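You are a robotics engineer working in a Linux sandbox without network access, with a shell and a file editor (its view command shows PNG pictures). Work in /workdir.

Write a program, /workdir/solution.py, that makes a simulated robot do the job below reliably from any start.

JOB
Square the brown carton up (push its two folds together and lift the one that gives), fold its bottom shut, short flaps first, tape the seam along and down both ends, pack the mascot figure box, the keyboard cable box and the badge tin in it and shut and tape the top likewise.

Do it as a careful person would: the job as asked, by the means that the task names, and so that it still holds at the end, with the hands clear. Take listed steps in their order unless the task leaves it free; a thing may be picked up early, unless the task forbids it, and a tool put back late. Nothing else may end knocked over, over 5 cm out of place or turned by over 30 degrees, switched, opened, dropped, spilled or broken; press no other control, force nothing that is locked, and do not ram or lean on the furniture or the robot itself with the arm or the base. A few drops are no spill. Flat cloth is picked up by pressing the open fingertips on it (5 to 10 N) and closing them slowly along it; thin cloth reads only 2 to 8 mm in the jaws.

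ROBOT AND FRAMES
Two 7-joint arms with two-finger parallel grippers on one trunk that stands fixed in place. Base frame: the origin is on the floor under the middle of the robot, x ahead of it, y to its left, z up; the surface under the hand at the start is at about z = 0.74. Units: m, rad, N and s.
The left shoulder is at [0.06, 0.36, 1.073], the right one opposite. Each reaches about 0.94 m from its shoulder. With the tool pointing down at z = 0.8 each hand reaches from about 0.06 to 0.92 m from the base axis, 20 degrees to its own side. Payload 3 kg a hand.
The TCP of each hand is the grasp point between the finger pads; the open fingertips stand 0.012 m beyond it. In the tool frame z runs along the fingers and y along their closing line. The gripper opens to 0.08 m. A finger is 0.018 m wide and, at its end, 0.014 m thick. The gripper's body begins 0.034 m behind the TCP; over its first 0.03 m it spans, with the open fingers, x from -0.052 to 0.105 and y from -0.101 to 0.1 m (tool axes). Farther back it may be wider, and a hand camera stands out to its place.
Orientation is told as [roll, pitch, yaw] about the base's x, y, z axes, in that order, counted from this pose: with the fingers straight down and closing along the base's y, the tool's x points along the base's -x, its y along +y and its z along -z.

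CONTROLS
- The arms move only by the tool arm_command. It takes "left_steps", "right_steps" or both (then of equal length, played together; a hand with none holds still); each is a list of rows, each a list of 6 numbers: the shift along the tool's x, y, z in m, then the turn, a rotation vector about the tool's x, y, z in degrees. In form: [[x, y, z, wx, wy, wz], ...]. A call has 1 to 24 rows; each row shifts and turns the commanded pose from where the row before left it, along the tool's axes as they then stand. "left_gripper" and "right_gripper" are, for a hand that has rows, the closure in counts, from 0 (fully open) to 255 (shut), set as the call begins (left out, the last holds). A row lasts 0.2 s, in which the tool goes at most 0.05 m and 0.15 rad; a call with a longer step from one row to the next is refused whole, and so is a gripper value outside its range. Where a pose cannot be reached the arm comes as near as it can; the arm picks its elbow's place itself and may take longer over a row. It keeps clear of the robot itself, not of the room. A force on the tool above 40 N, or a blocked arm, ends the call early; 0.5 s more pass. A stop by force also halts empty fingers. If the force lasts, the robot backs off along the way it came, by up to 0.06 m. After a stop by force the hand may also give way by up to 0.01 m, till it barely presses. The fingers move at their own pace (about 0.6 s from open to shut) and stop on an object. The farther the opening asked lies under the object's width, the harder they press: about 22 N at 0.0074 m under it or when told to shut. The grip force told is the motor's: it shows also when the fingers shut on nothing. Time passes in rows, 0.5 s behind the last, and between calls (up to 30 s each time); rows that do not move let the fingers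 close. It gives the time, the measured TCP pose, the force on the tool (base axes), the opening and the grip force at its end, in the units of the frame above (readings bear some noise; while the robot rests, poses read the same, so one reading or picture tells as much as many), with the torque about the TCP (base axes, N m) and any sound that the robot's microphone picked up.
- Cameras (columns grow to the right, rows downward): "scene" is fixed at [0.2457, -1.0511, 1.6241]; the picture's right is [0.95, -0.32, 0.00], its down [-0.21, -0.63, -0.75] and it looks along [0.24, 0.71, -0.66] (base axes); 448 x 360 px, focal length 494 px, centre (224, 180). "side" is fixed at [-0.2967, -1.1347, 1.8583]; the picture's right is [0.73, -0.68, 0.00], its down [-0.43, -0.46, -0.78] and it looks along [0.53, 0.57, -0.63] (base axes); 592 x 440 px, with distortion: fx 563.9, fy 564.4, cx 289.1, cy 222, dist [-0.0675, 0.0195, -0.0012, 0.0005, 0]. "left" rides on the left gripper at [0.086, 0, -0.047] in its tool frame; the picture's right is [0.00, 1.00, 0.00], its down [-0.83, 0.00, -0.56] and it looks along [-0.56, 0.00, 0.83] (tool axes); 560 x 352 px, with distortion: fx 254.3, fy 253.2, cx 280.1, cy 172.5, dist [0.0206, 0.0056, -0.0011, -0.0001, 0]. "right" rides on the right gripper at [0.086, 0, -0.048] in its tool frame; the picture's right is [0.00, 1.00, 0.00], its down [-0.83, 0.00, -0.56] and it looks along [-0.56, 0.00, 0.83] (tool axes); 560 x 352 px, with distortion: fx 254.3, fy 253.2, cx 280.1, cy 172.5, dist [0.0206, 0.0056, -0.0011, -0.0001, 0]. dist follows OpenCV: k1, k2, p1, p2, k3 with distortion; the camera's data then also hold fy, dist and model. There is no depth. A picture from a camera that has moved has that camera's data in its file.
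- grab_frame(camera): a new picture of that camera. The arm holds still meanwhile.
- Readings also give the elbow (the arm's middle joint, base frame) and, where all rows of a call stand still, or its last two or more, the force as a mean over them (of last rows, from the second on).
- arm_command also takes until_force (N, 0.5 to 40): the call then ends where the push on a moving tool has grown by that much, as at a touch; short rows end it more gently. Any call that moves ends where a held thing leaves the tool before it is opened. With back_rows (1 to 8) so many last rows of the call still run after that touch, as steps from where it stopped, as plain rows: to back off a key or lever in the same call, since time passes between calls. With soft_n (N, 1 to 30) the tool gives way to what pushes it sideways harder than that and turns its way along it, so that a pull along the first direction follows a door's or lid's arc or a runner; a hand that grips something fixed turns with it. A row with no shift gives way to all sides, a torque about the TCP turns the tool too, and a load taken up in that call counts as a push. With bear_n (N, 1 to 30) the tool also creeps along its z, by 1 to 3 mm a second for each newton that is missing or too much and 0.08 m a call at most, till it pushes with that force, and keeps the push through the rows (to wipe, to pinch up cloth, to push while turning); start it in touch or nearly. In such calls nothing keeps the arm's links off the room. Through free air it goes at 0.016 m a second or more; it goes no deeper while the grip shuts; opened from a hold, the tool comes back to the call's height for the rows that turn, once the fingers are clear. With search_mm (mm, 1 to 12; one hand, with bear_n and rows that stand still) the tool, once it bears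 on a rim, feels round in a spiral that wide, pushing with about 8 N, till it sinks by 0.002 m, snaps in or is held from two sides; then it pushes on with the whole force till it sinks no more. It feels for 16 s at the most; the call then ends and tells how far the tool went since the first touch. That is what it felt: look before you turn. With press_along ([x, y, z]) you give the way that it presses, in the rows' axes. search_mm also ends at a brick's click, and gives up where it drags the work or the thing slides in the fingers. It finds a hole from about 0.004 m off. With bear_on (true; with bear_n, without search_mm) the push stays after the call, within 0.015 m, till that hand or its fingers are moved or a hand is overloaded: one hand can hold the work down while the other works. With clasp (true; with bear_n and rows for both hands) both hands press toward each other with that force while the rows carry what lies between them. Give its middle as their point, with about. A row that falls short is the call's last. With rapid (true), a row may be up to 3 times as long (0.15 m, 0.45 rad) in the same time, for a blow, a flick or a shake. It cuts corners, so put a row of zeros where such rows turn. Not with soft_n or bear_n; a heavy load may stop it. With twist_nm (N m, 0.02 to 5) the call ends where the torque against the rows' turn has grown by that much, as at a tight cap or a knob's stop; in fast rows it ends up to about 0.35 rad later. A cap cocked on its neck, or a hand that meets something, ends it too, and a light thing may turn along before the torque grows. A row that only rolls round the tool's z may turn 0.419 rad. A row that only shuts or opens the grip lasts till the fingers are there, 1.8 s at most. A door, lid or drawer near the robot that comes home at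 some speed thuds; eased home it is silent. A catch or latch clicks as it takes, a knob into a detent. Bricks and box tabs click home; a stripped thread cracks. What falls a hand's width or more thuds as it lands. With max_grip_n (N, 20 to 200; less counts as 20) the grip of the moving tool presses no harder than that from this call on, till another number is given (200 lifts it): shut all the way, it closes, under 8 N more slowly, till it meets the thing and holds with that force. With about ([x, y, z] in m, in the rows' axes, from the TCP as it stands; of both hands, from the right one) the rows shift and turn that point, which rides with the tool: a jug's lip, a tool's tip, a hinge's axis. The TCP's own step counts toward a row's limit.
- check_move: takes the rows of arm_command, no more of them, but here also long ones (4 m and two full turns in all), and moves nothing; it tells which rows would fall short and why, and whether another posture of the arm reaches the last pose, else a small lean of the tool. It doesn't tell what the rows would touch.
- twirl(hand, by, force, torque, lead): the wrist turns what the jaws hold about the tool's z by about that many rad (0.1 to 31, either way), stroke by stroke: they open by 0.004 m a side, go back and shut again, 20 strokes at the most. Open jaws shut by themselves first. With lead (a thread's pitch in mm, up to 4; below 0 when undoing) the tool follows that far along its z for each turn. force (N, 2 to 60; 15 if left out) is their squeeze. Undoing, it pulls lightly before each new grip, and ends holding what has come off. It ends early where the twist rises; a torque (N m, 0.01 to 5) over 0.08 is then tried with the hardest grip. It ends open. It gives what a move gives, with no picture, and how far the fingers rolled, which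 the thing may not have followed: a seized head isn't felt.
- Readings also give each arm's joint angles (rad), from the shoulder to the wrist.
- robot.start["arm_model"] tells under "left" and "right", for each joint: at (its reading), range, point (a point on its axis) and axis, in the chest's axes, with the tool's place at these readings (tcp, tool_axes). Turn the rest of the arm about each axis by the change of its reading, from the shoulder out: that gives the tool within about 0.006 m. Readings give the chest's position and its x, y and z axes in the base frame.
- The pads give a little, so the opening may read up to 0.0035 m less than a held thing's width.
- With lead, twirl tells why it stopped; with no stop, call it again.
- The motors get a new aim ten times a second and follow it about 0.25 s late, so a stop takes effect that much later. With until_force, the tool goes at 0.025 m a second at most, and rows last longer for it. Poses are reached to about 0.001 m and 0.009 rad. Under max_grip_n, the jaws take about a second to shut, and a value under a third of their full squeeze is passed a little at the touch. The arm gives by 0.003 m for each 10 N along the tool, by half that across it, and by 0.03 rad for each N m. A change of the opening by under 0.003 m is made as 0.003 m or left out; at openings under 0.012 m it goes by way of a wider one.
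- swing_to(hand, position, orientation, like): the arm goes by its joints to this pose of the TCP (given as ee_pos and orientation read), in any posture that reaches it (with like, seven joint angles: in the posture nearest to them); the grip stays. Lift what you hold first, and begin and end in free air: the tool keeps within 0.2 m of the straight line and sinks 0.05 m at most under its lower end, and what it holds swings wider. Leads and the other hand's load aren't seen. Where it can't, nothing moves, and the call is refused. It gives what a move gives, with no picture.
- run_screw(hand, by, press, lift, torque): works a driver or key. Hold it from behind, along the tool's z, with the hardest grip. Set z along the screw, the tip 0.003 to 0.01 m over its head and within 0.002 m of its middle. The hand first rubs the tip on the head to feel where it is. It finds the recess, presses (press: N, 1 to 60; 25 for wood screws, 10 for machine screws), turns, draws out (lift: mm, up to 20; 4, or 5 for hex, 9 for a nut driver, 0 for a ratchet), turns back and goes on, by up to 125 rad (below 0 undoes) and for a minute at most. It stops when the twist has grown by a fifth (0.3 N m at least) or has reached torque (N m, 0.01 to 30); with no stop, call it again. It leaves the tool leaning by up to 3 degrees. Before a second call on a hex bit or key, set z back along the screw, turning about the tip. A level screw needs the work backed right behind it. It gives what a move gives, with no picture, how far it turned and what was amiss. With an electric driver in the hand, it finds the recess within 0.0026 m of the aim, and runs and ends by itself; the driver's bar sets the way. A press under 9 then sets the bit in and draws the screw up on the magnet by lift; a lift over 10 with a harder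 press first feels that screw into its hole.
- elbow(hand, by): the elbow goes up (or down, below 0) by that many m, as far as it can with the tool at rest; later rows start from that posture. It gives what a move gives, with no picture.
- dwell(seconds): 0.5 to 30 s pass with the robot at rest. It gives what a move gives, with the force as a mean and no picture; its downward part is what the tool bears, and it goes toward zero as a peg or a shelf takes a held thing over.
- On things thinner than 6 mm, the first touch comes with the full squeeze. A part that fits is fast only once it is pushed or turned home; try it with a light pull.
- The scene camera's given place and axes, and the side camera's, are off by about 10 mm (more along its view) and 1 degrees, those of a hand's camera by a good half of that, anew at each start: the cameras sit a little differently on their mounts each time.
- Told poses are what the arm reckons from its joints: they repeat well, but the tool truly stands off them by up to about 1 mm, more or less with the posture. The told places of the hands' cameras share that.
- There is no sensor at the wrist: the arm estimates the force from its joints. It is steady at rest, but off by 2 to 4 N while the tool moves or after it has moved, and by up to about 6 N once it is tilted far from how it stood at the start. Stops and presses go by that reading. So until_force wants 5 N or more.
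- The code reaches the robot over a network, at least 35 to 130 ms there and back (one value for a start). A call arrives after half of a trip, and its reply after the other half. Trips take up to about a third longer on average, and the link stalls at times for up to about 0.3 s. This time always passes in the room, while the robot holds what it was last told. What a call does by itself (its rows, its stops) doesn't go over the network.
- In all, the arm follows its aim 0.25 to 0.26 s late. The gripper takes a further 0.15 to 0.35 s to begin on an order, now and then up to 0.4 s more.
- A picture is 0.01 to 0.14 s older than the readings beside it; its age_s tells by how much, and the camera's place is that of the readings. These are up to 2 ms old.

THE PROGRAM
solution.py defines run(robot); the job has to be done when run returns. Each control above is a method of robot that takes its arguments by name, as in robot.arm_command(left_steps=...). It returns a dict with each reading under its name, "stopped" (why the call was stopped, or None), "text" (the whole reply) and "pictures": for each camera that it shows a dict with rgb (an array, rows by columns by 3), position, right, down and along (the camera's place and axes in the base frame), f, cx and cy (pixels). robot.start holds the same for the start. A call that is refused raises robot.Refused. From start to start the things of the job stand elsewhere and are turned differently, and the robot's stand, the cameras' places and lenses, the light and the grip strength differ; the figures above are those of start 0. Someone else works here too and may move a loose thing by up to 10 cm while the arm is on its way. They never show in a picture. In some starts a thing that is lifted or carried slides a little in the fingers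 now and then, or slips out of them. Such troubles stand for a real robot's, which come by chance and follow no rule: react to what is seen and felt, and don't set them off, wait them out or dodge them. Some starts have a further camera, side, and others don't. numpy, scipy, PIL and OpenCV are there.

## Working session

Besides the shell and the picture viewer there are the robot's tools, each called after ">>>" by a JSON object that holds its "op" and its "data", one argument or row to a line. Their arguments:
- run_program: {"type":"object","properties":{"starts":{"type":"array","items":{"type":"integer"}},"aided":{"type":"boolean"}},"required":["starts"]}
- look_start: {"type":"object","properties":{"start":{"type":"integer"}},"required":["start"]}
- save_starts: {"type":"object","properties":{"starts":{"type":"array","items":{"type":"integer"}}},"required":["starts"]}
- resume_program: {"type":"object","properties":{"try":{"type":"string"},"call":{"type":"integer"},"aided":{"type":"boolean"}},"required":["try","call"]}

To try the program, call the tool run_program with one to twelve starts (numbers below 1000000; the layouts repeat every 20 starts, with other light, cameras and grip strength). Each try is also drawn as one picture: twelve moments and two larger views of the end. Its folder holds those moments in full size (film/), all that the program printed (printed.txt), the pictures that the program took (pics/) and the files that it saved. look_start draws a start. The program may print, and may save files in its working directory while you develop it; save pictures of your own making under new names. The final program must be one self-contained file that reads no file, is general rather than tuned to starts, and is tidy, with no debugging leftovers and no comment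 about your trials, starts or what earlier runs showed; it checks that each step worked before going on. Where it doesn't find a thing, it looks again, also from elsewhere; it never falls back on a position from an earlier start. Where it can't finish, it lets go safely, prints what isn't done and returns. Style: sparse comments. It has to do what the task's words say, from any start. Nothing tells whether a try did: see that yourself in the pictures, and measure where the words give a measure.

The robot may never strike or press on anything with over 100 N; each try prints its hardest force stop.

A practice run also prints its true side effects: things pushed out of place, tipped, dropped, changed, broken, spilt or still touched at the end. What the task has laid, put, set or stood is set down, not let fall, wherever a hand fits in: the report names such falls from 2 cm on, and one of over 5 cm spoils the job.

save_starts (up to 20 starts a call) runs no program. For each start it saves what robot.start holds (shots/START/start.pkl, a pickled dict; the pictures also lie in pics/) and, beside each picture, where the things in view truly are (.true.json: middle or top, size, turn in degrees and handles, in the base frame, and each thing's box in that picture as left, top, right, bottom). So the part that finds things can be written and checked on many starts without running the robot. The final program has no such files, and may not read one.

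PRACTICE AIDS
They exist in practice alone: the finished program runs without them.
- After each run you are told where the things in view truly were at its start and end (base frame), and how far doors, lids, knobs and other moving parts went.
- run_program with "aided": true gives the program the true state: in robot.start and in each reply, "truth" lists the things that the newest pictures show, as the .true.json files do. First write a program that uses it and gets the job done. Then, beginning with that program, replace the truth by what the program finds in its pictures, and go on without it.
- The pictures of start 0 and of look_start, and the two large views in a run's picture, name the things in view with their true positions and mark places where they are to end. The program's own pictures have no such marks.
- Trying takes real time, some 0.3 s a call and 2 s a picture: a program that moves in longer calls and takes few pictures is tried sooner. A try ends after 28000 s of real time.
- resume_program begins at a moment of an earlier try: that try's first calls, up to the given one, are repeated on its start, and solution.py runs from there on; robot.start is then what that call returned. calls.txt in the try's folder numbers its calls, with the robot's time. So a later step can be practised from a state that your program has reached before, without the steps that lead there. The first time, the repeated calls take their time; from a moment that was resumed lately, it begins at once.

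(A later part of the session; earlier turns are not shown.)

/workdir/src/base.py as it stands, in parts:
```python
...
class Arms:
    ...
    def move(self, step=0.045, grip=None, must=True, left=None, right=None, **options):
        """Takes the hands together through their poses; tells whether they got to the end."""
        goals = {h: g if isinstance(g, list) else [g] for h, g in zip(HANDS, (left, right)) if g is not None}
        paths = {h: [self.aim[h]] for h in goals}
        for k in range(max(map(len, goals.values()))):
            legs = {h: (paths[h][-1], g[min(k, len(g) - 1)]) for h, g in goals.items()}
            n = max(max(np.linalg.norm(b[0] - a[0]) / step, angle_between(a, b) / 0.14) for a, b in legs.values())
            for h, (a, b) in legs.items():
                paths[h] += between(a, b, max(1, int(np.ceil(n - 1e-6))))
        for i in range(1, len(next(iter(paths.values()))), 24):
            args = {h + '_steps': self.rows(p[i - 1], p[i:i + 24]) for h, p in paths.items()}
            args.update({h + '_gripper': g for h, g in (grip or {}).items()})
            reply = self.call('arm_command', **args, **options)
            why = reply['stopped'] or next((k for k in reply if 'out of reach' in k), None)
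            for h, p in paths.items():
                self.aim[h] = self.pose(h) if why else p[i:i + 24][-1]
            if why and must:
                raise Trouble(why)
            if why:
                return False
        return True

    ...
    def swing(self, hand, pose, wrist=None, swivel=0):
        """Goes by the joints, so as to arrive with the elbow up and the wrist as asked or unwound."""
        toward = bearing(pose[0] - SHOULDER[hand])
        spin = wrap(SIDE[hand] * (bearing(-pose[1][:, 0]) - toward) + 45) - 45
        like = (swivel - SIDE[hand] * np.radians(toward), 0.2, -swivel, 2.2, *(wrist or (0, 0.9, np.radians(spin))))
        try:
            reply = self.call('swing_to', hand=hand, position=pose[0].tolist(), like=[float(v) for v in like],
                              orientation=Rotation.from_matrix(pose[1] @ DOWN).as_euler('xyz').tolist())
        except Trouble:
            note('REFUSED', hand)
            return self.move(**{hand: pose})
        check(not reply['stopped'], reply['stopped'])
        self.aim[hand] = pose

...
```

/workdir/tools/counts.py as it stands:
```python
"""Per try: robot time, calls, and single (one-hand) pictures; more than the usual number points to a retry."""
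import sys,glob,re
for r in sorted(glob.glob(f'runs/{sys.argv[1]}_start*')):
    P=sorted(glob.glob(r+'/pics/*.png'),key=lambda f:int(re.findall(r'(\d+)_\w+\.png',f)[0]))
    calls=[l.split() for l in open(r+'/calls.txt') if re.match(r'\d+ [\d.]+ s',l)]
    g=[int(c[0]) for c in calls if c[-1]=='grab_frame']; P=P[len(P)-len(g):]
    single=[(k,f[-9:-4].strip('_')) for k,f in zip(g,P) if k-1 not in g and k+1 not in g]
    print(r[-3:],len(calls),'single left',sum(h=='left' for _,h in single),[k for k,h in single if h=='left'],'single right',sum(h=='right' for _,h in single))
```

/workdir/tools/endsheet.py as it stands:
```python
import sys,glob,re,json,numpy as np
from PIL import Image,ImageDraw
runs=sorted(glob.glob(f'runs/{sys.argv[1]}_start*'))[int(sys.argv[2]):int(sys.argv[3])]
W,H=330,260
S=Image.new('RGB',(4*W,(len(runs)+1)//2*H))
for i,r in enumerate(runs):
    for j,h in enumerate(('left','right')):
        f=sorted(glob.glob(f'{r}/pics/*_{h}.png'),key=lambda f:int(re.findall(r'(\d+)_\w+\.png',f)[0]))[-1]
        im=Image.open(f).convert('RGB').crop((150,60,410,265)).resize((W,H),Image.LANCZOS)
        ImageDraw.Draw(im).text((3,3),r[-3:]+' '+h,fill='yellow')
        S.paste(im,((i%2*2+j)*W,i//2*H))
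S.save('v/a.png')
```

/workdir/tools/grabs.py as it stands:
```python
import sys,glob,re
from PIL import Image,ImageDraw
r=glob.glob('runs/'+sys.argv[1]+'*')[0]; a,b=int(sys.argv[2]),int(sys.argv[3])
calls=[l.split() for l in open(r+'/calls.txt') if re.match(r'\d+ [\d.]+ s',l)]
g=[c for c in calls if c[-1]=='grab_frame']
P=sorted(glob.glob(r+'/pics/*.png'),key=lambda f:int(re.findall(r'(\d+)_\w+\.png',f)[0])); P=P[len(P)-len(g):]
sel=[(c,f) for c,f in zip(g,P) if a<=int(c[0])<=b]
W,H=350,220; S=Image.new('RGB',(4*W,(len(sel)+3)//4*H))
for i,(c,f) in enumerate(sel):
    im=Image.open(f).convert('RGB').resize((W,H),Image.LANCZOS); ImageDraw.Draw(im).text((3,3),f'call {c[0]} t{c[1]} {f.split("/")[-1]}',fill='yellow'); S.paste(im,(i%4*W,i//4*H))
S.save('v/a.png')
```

```bash
cd /workdir && python3 tools/counts.py 103; python3 tools/endsheet.py 103 0 12 && cp v/a.png v/end103.png; python3 tools/botsheet.py 103 0 12 && cp v/a.png v/bot103.png
```

```text
148 592 single left 6 [309, 311, 336, 338, 363, 365] single right 35
149 634 single left 8 [324, 326, 351, 353, 362, 364, 389, 391] single right 38
150 611 single left 6 [326, 328, 354, 356, 381, 383] single right 35
151 907 single left 10 [511, 513, 538, 540, 565, 567, 588, 592, 627, 629] single right 60
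154 722 single left 6 [337, 339, 364, 366, 391, 393] single right 46
157 608 single left 6 [324, 326, 351, 353, 379, 381] single right 35
158 620 single left 6 [337, 339, 364, 366, 391, 393] single right 35
161 607 single left 6 [324, 326, 351, 353, 378, 380] single right 35
163 834 single left 11 [445, 447, 472, 474, 495, 503, 505, 530, 532, 553, 555] single right 53
166 633 single left 8 [309, 311, 336, 338, 347, 349, 375, 377] single right 35
171 664 single left 8 [350, 352, 377, 379, 408, 410, 435, 437] single right 36
177 677 single left 10 [325, 327, 352, 354, 385, 387, 418, 420, 446, 448] single right 37
```

View /workdir/v/end103.png

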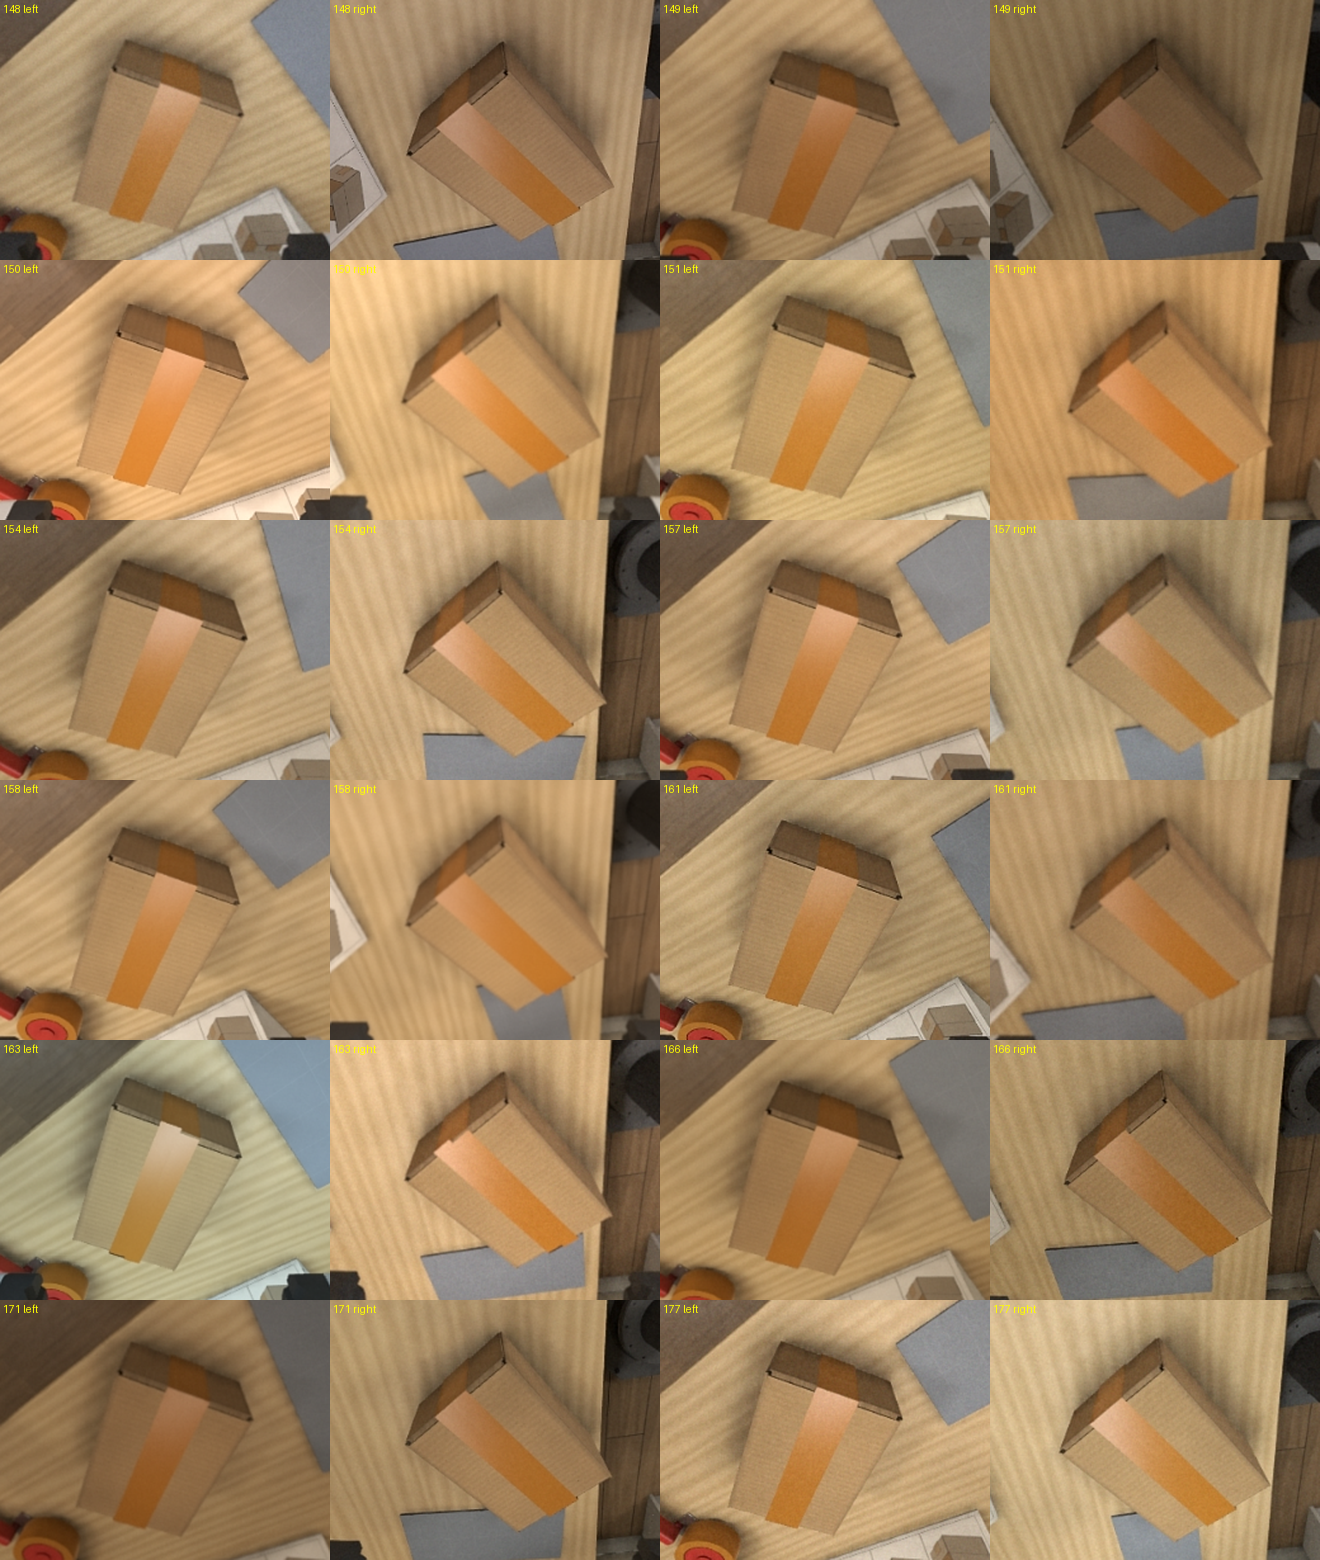

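View /workdir/v/bot103.png

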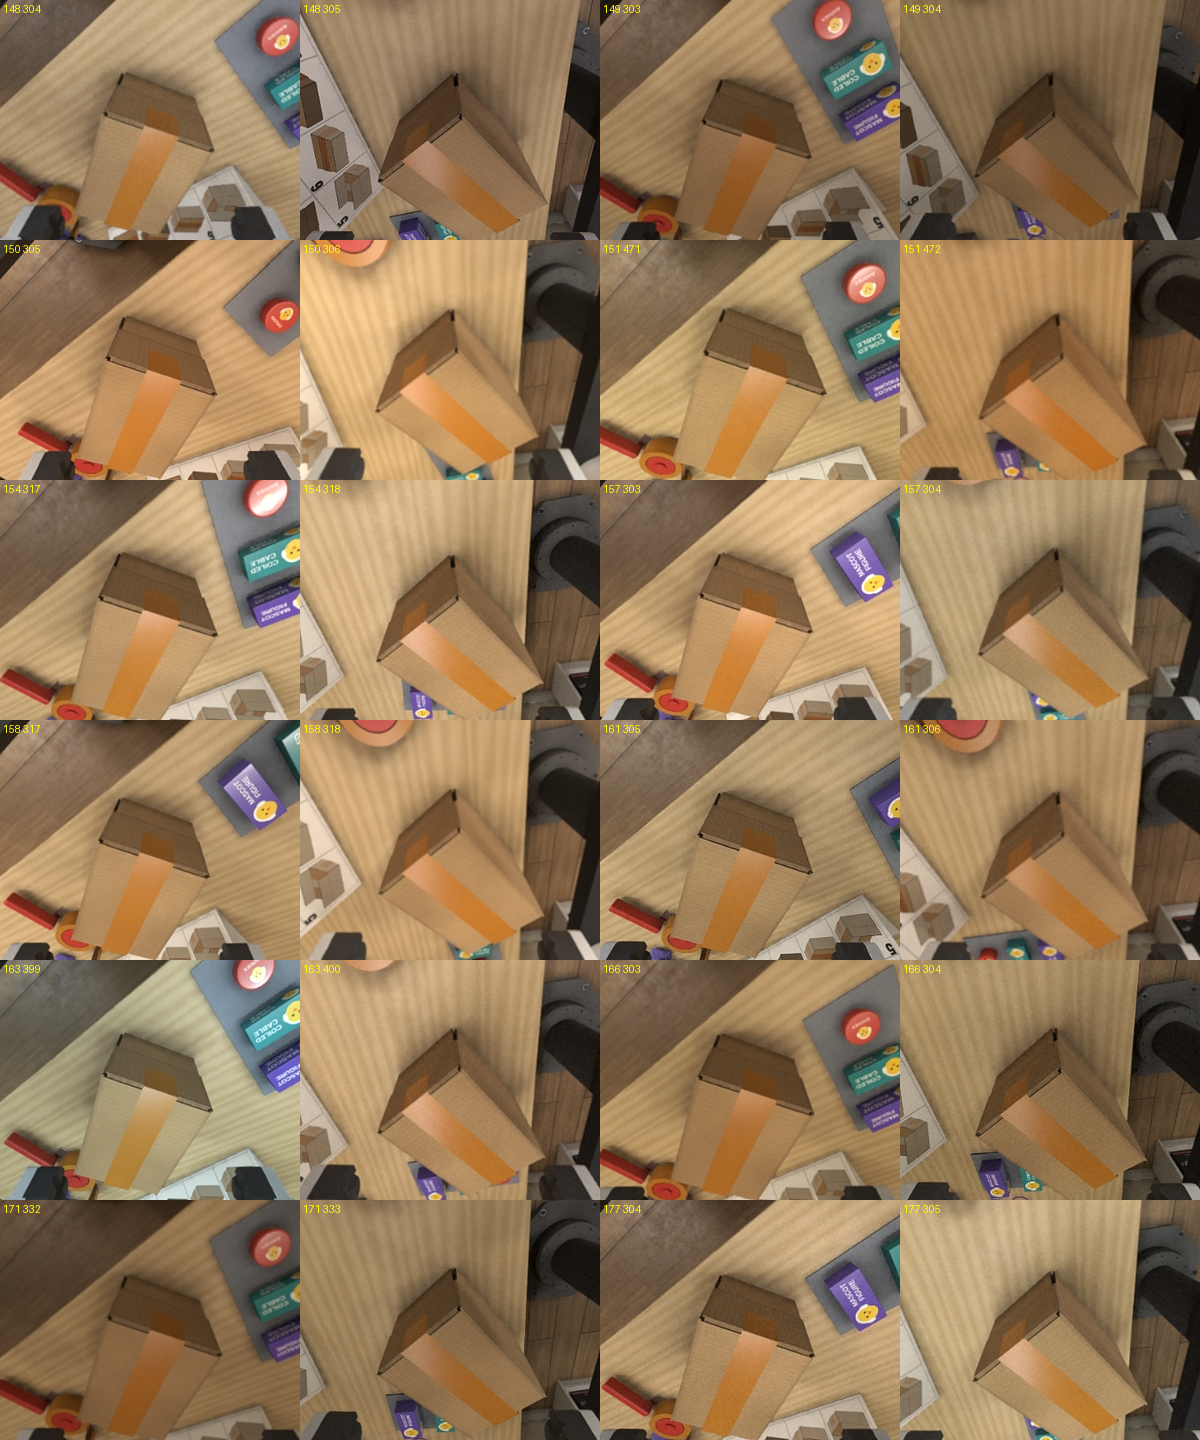

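```bash
cd /workdir && python3 tools/grabs.py 103_start163 463 650 && cp v/a.png v/b.png && python3 tools/grabs.py 103_start151 565 660; awk '$1>=472 && $1<=650' runs/103_start163/calls.txt | sed 's/ s / /; s/arm_command/a/; s/grab_frame/G/; s/swing_to/s/' | tr '\n' ';'
```

```text
472 771.9 G;473 774.9 a;474 775.0 G;475 776.4 a;476 778.4 a;477 780.3 a;478 782.5 a;479 785.1 a;480 785.9 a;481 787.4 s;482 789.4 s;483 791.0 a;484 791.0 G;485 791.1 G;486 793.4 s;487 794.6 s;488 795.4 a;489 795.5 G;490 795.6 G;491 798.1 s;492 798.9 a;493 800.3 s;494 801.8 a;495 801.9 G;496 804.9 a;497 807.5 a;498 810.3 a;499 811.5 a;500 813.5 a;501 814.8 s;502 816.3 a;503 816.4 G;504 819.5 a;505 819.5 G;506 821.1 a;507 823.1 a;508 825.2 a;509 827.4 a;510 830.6 a;511 830.7 G;512 832.3 a;513 837.7 a;514 839.3 a;515 840.7 a;516 842.7 a;517 843.9 a;518 846.5 s;519 847.8 s;520 848.8 a;521 848.8 G;522 849.0 G;523 850.9 a;524 850.9 G;525 851.0 G;526 853.9 s;527 854.7 a;528 856.1 s;529 857.6 a;530 857.7 G;531 859.5 a;532 859.6 G;533 860.8 a;534 862.8 a;535 864.7 a;536 867.1 a;537 869.9 a;538 870.7 a;539 873.0 s;540 874.2 s;541 875.6 a;542 875.7 G;543 875.8 G;544 877.7 s;545 879.1 s;546 879.9 a;547 879.9 G;548 880.0 G;549 883.2 s;550 884.0 a;551 885.7 s;552 886.7 a;553 886.8 G;554 888.7 a;555 888.8 G;556 890.0 a;557 892.0 a;558 893.9 a;559 896.0 a;560 898.8 a;561 898.9 G;562 900.8 a;563 906.2 a;564 908.4 a;565 908.5 G;566 910.3 a;567 916.0 a;568 918.2 a;569 918.3 G;570 920.1 a;571 925.5 a;572 927.3 a;573 929.1 a;574 931.1 a;575 932.1 a;576 934.4 s;577 935.8 s;578 936.8 a;579 936.9 G;580 937.0 G;581 938.5 a;582 938.7 G;583 938.8 G;584 942.0 s;585 944.0 s;586 945.1 a;587 946.3 a;588 949.5 a;589 950.9 a;590 952.7 a;591 953.7 a;592 954.9 a;593 956.8 s;594 958.8 s;595 959.6 a;596 959.7 G;597 959.8 G;598 963.9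 s;599 965.3 a;600 968.1 s;601 969.5 a;602 971.1 a;603 972.5 a;604 975.5 a;605 978.1 a;606 979.8 a;607 981.9 s;608 983.4 a;609 984.6 a;610 985.7 a;611 987.8 a;612 989.2 a;613 990.6 a;614 992.0 a;615 995.4 s;616 998.7 s;617 1000.1 a;618 1000.2 G;619 1000.3 G;620 1004.8 s;621 1006.3 a;622 1008.9 s;623 1010.3 a;624 1011.9 a;625 1013.3 a;626 1016.3 a;627 1018.1 a;628 1019.1 a;629 1021.1 s;630 1022.6 a;631 1024.0 a;632 1026.3 a;633 1027.5 a;634 1028.8 a;635 1030.2 a;636 1033.9 s;637 1037.1 s;638 1038.3 a;639 1038.4 G;640 1038.5 G;641 1043.4 s;642 1044.8 a;643 1047.3 s;644 1048.7 a;645 1050.3 a;646 1051.7 a;647 1054.7 a;648 1056.5 a;649 1057.5 a;650 1059.5 s;
```

View /workdir/v/b.png

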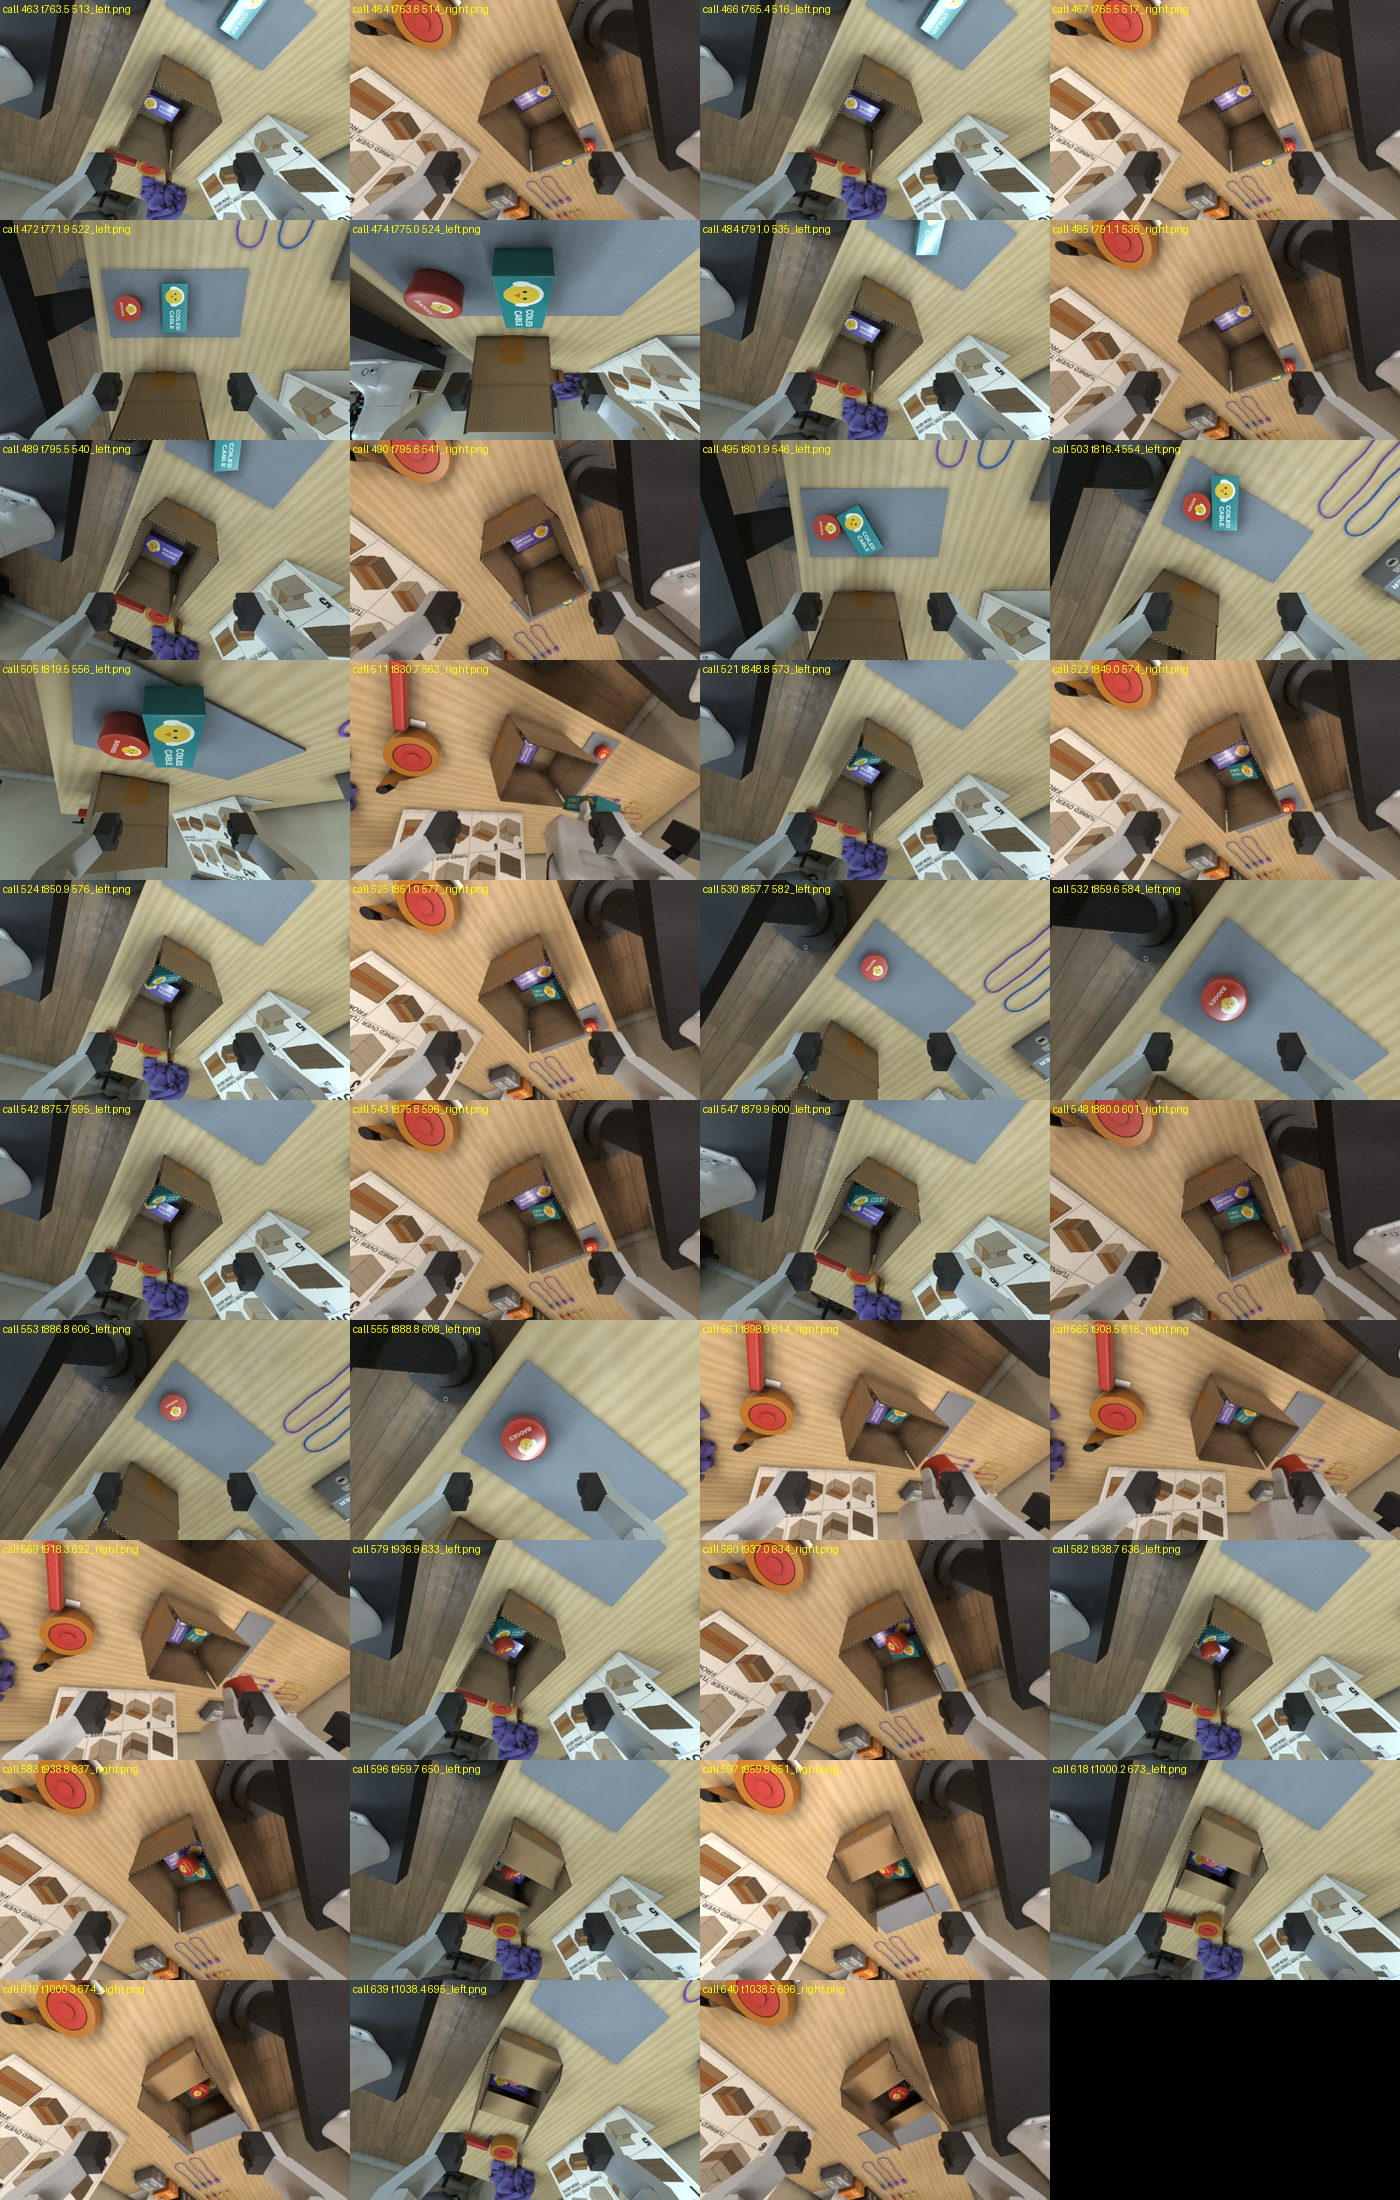

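View /workdir/v/a.png

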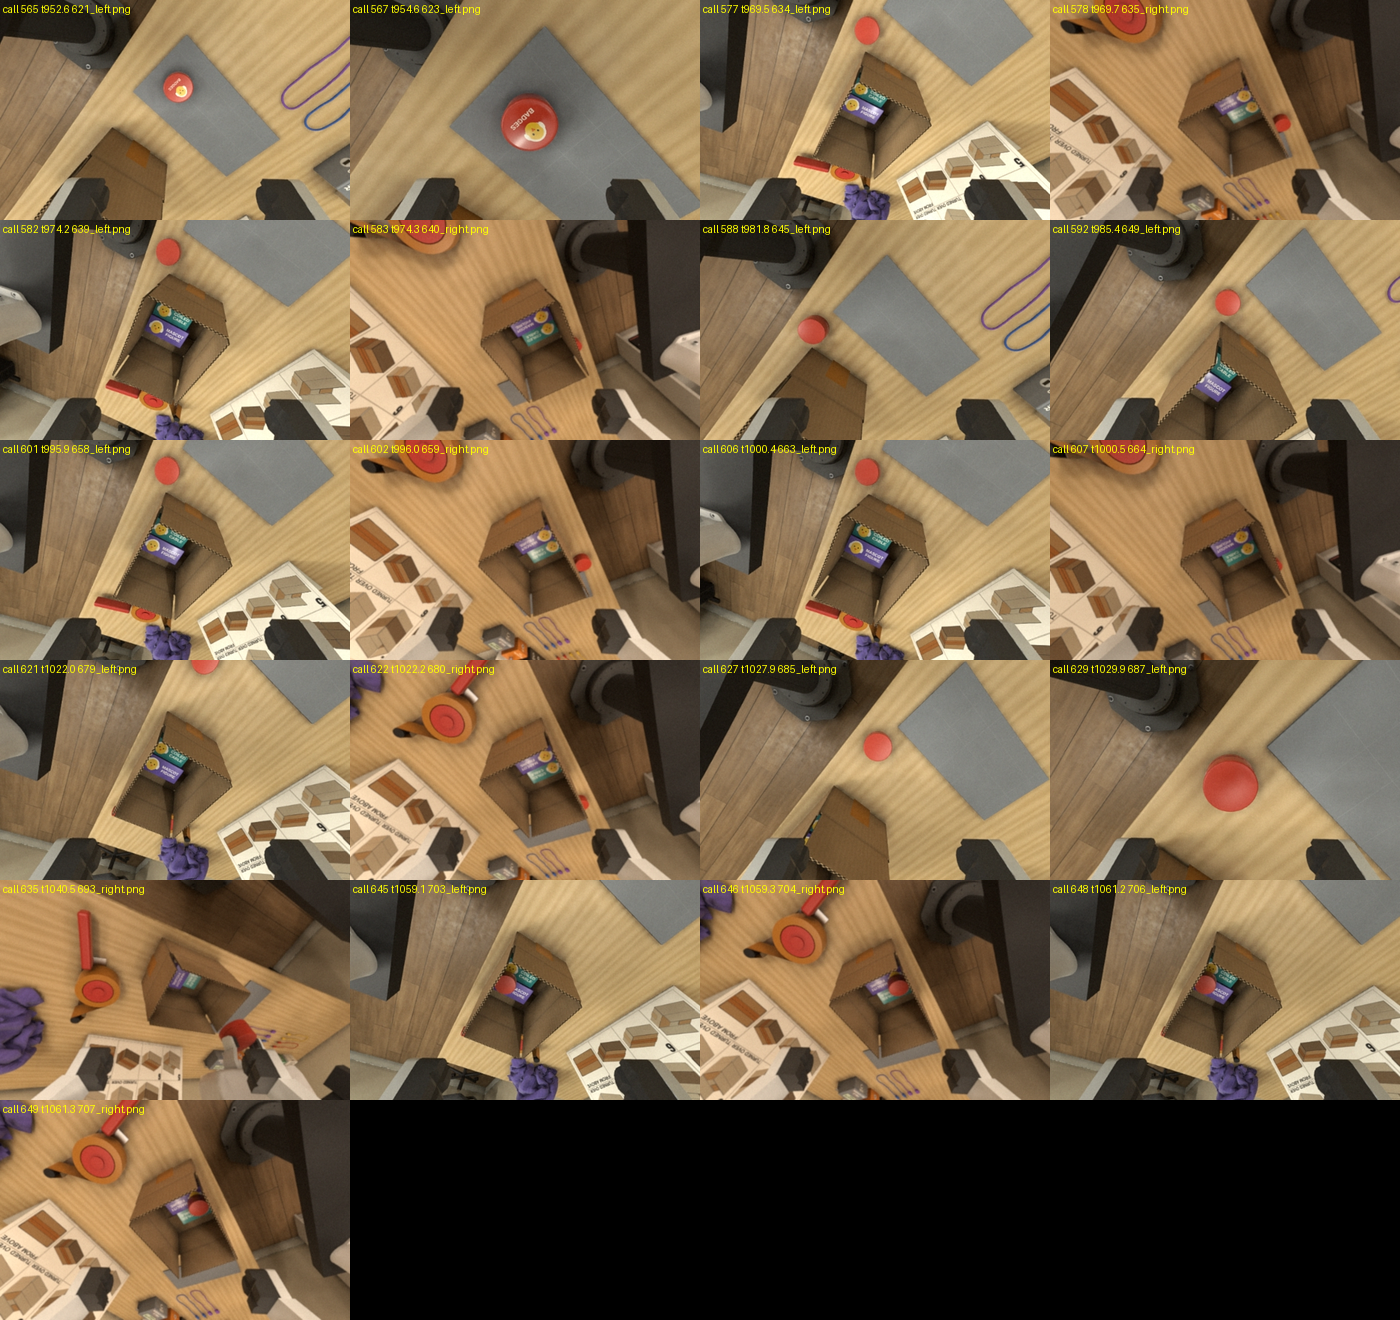

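```bash
cd /workdir && cat > tools/packsheet.py <<'E'
"""The right camera's look into each carton after the last thing was put in."""
import sys,glob,re
from PIL import Image,ImageDraw
runs=sum((sorted(glob.glob(f'runs/{k}_start*')) for k in sys.argv[1:]),[])
W=H=210; S=Image.new('RGB',(6*W,(len(runs)+5)//6*H))
for i,r in enumerate(runs):
    P=sorted(glob.glob(r+'/pics/*.png'),key=lambda f:int(re.findall(r'(\d+)_\w+\.png',f)[0]))
    g=[int(l.split()[0]) for l in open(r+'/calls.txt') if l.strip().endswith('grab_frame')]; P=dict(zip(g,P[len(P)-len(g):]))
    last=max(k for k in g if k-1 not in P and k+1 not in P and 'left' in P[k])
    k=next(k for k in g if k>last and k-1 in P)
    im=Image.open(P[k]).convert('RGB').crop((200,80,380,260)).resize((W,H),Image.LANCZOS)
    ImageDraw.Draw(im).text((3,3),f'{r[-3:]} call {k}',fill='yellow'); S.paste(im,(i%6*W,i//6*H))
S.save('v/a.png')
E
python3 tools/packsheet.py 102 103 && cp v/a.png v/pack.png
python3 - <<'E'
import glob,re
from PIL import Image,ImageDraw
want={'149':(353,362),'166':(338,347),'171':(379,408),'177':(354,385,387,418)}
sel=[]
for s,ks in want.items():
    r=f'runs/103_start{s}'
    P=sorted(glob.glob(r+'/pics/*.png'),key=lambda f:int(re.findall(r'(\d+)_\w+\.png',f)[0]))
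    g=[int(l.split()[0]) for l in open(r+'/calls.txt') if l.strip().endswith('grab_frame')]; P=dict(zip(g,P[len(P)-len(g):]))
    sel+=[(s,k,P[k]) for k in ks]
    print(s,' '.join(l.split()[0]+':'+l.split()[1]+l.split()[-1][0] for l in open(r+'/calls.txt') if re.match(r'\d+ [\d.]+ s',l) and ks[0]<=int(l.split()[0])<=ks[-1]))
W,H=300,189; S=Image.new('RGB',(4*W,3*H))
for i,(s,k,f) in enumerate(sel):
    im=Image.open(f).convert('RGB').resize((W,H),Image.LANCZOS); ImageDraw.Draw(im).text((3,3),f'{s} call {k}',fill='yellow'); S.paste(im,(i%4*W,i//4*H))
S.save('v/a.png')
E
```

```text
149 353:552.6g 354:553.9a 355:555.9a 356:558.0a 357:559.4a 358:560.9a 359:562.3a 360:564.2s 361:565.1a 362:565.2g
166 338:547.5g 339:549.0a 340:550.9a 341:552.8a 342:554.0a 343:555.6a 344:557.2a 345:559.0s 346:560.0a 347:560.0g
171 379:618.4g 380:620.3a 381:622.3a 382:624.2a 383:626.4a 384:630.1a 385:630.2g 386:632.1a 387:637.5a 388:639.3a 389:641.7a 390:646.4a 391:648.6a 392:650.0a 393:652.0a 394:653.5s 395:656.2s 396:657.4a 397:657.6g 398:657.7g 399:659.9s 400:661.4s 401:662.2a 402:662.3g 403:662.5g 404:666.2s 405:667.1a 406:668.6s 407:670.2a 408:670.3g
177 354:570.5g 355:572.2a 356:574.1a 357:575.5a 358:577.6a 359:583.0a 360:583.9a 361:583.9g 362:586.5a 363:591.9a 364:593.6a 365:595.9a 366:601.3a 367:603.0a 368:605.1a 369:606.4a 370:608.4a 371:609.5s 372:613.8s 373:614.8a 374:614.8g 375:614.9g 376:617.0s 377:618.2s 378:619.0a 379:619.0g 380:619.1g 381:622.7s 382:624.2a 383:628.0s 384:628.9a 385:629.0g 386:632.2a 387:632.3g 388:633.7a 389:635.7a 390:637.5a 391:639.7a 392:645.0a 393:645.9a 394:646.0g 395:647.9a 396:653.2a 397:654.9a 398:657.2a 399:662.6a 400:664.3a 401:666.7a 402:668.4a 403:670.4a 404:671.5s 405:675.8s 406:677.0a 407:677.0g 408:677.1g 409:679.1s 410:680.3s 411:681.1a 412:681.1g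 413:681.2g 414:684.9s 415:685.7a 416:689.4s 417:690.8a 418:690.9g
```

View /workdir/v/pack.png

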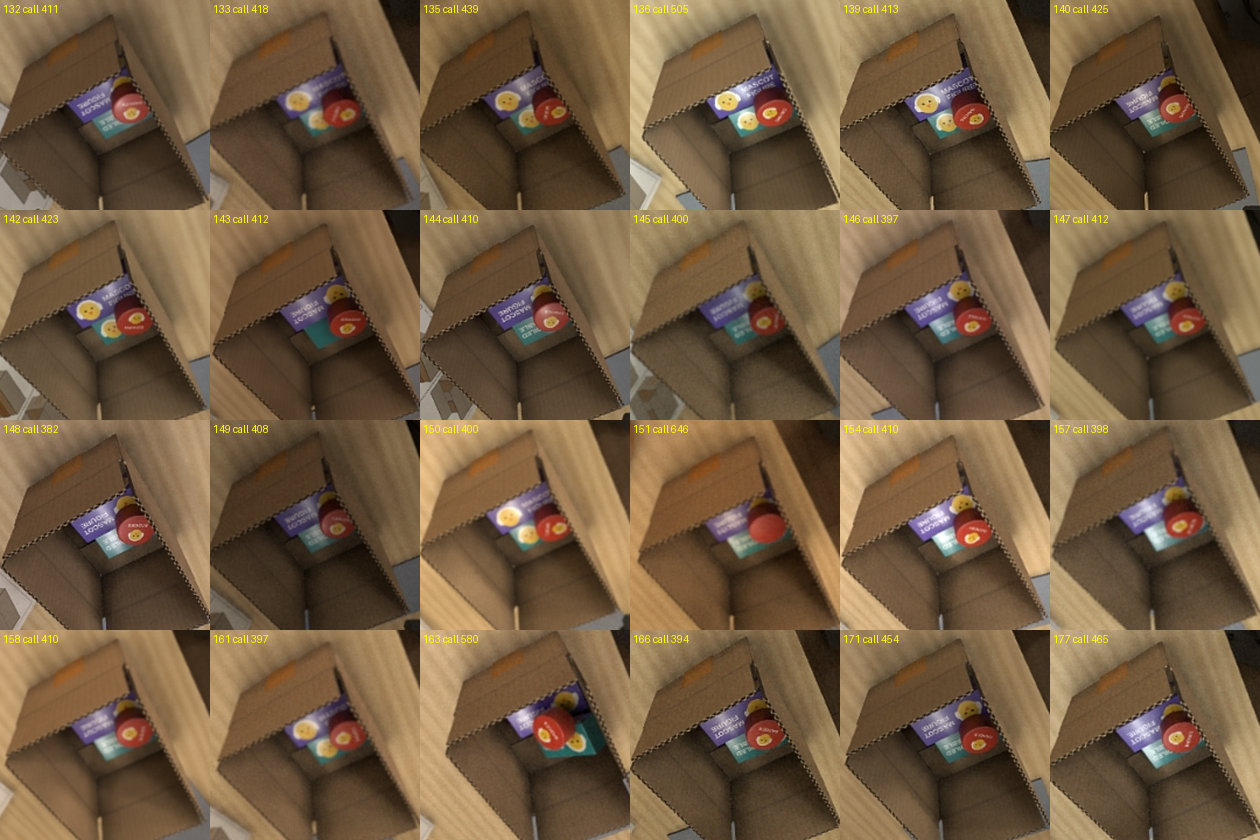

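View /workdir/v/a.png

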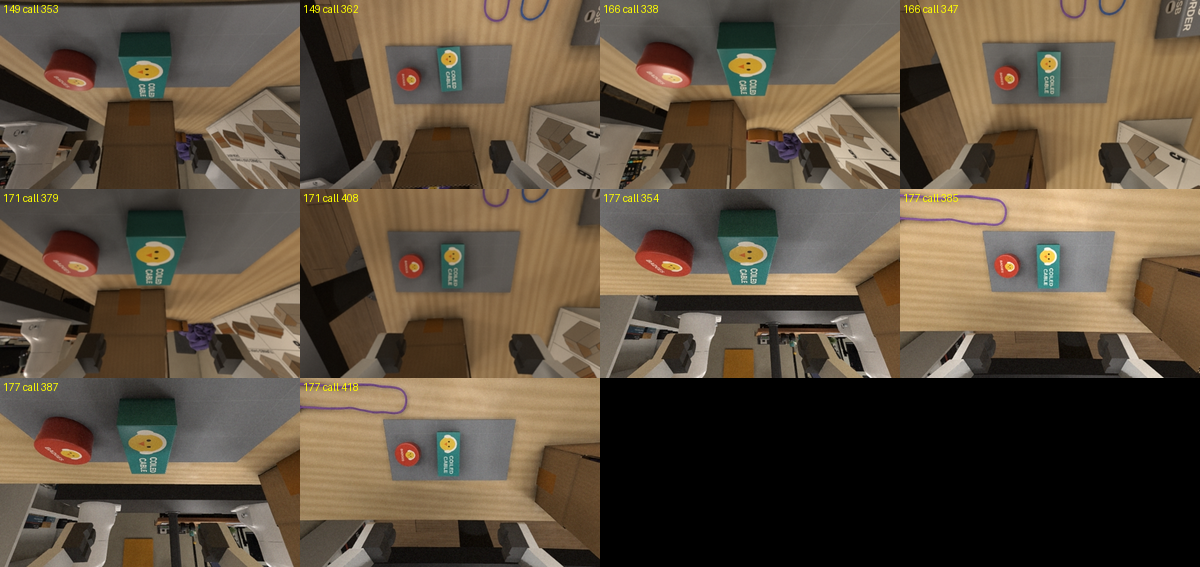

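```bash
cd /workdir; cmp solution.py runs/103_start177/solution.py && cmp solution.py runs/102_start132/solution.py && cmp solution.py exp/final_v4.py && echo same; grep -nE "truth|open\(|imwrite|imread|pickle|\.save|\.load|import |print\(" solution.py; grep -n "#" solution.py | grep -v -- "-----" | cut -c1-150
```

```text
same
2:from functools import partial
4:import cv2
5:import numpy as np
6:from scipy.optimize import least_squares
7:from scipy.spatial.transform import Rotation
1713:                print(f'An attempt to {name} failed: {trouble}')
1723:            print('Not done:', '; '.join(name for name, _ in steps[k:]))
1725:    print('Done')
137:        # a stop of one arm leaves both commanded to where they are
231:# in the frame of the lying tape gun: x toward its nose, z up from the table
234:# what the gun may rest on: how far it is then rolled, about which of its own headings, and the height of its middle
482:# ranges of log(red / green) and log(blue / green), counted from the table top's
756:# angles of the short and of the long flaps from upright
944:# the last three joints, where the arm has to arrive in a certain posture
946:# the roller's place along the seam, its height and the gun's tilt before and after a strip
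948:# the hand's pose and opening on the tape gun, by what that rests on
951:# where the end walls are clasped: distance from the taped face, offset from the middle
953:# lean and depth of the grip; tilt, offset and the least height of the hand at which the thing touches down in the carton
1221:        # the carton goes where the fingers push it and does not follow them along its walls
1359:        # with its handle turned away it is in reach only for an upright hand, which brings it back as it lies
1396:            # with the wrist bent the other way, the arm cannot roll along the seam
1472:                # a roller that is caught on the edge holds the hand back and pries the fingers apart
```

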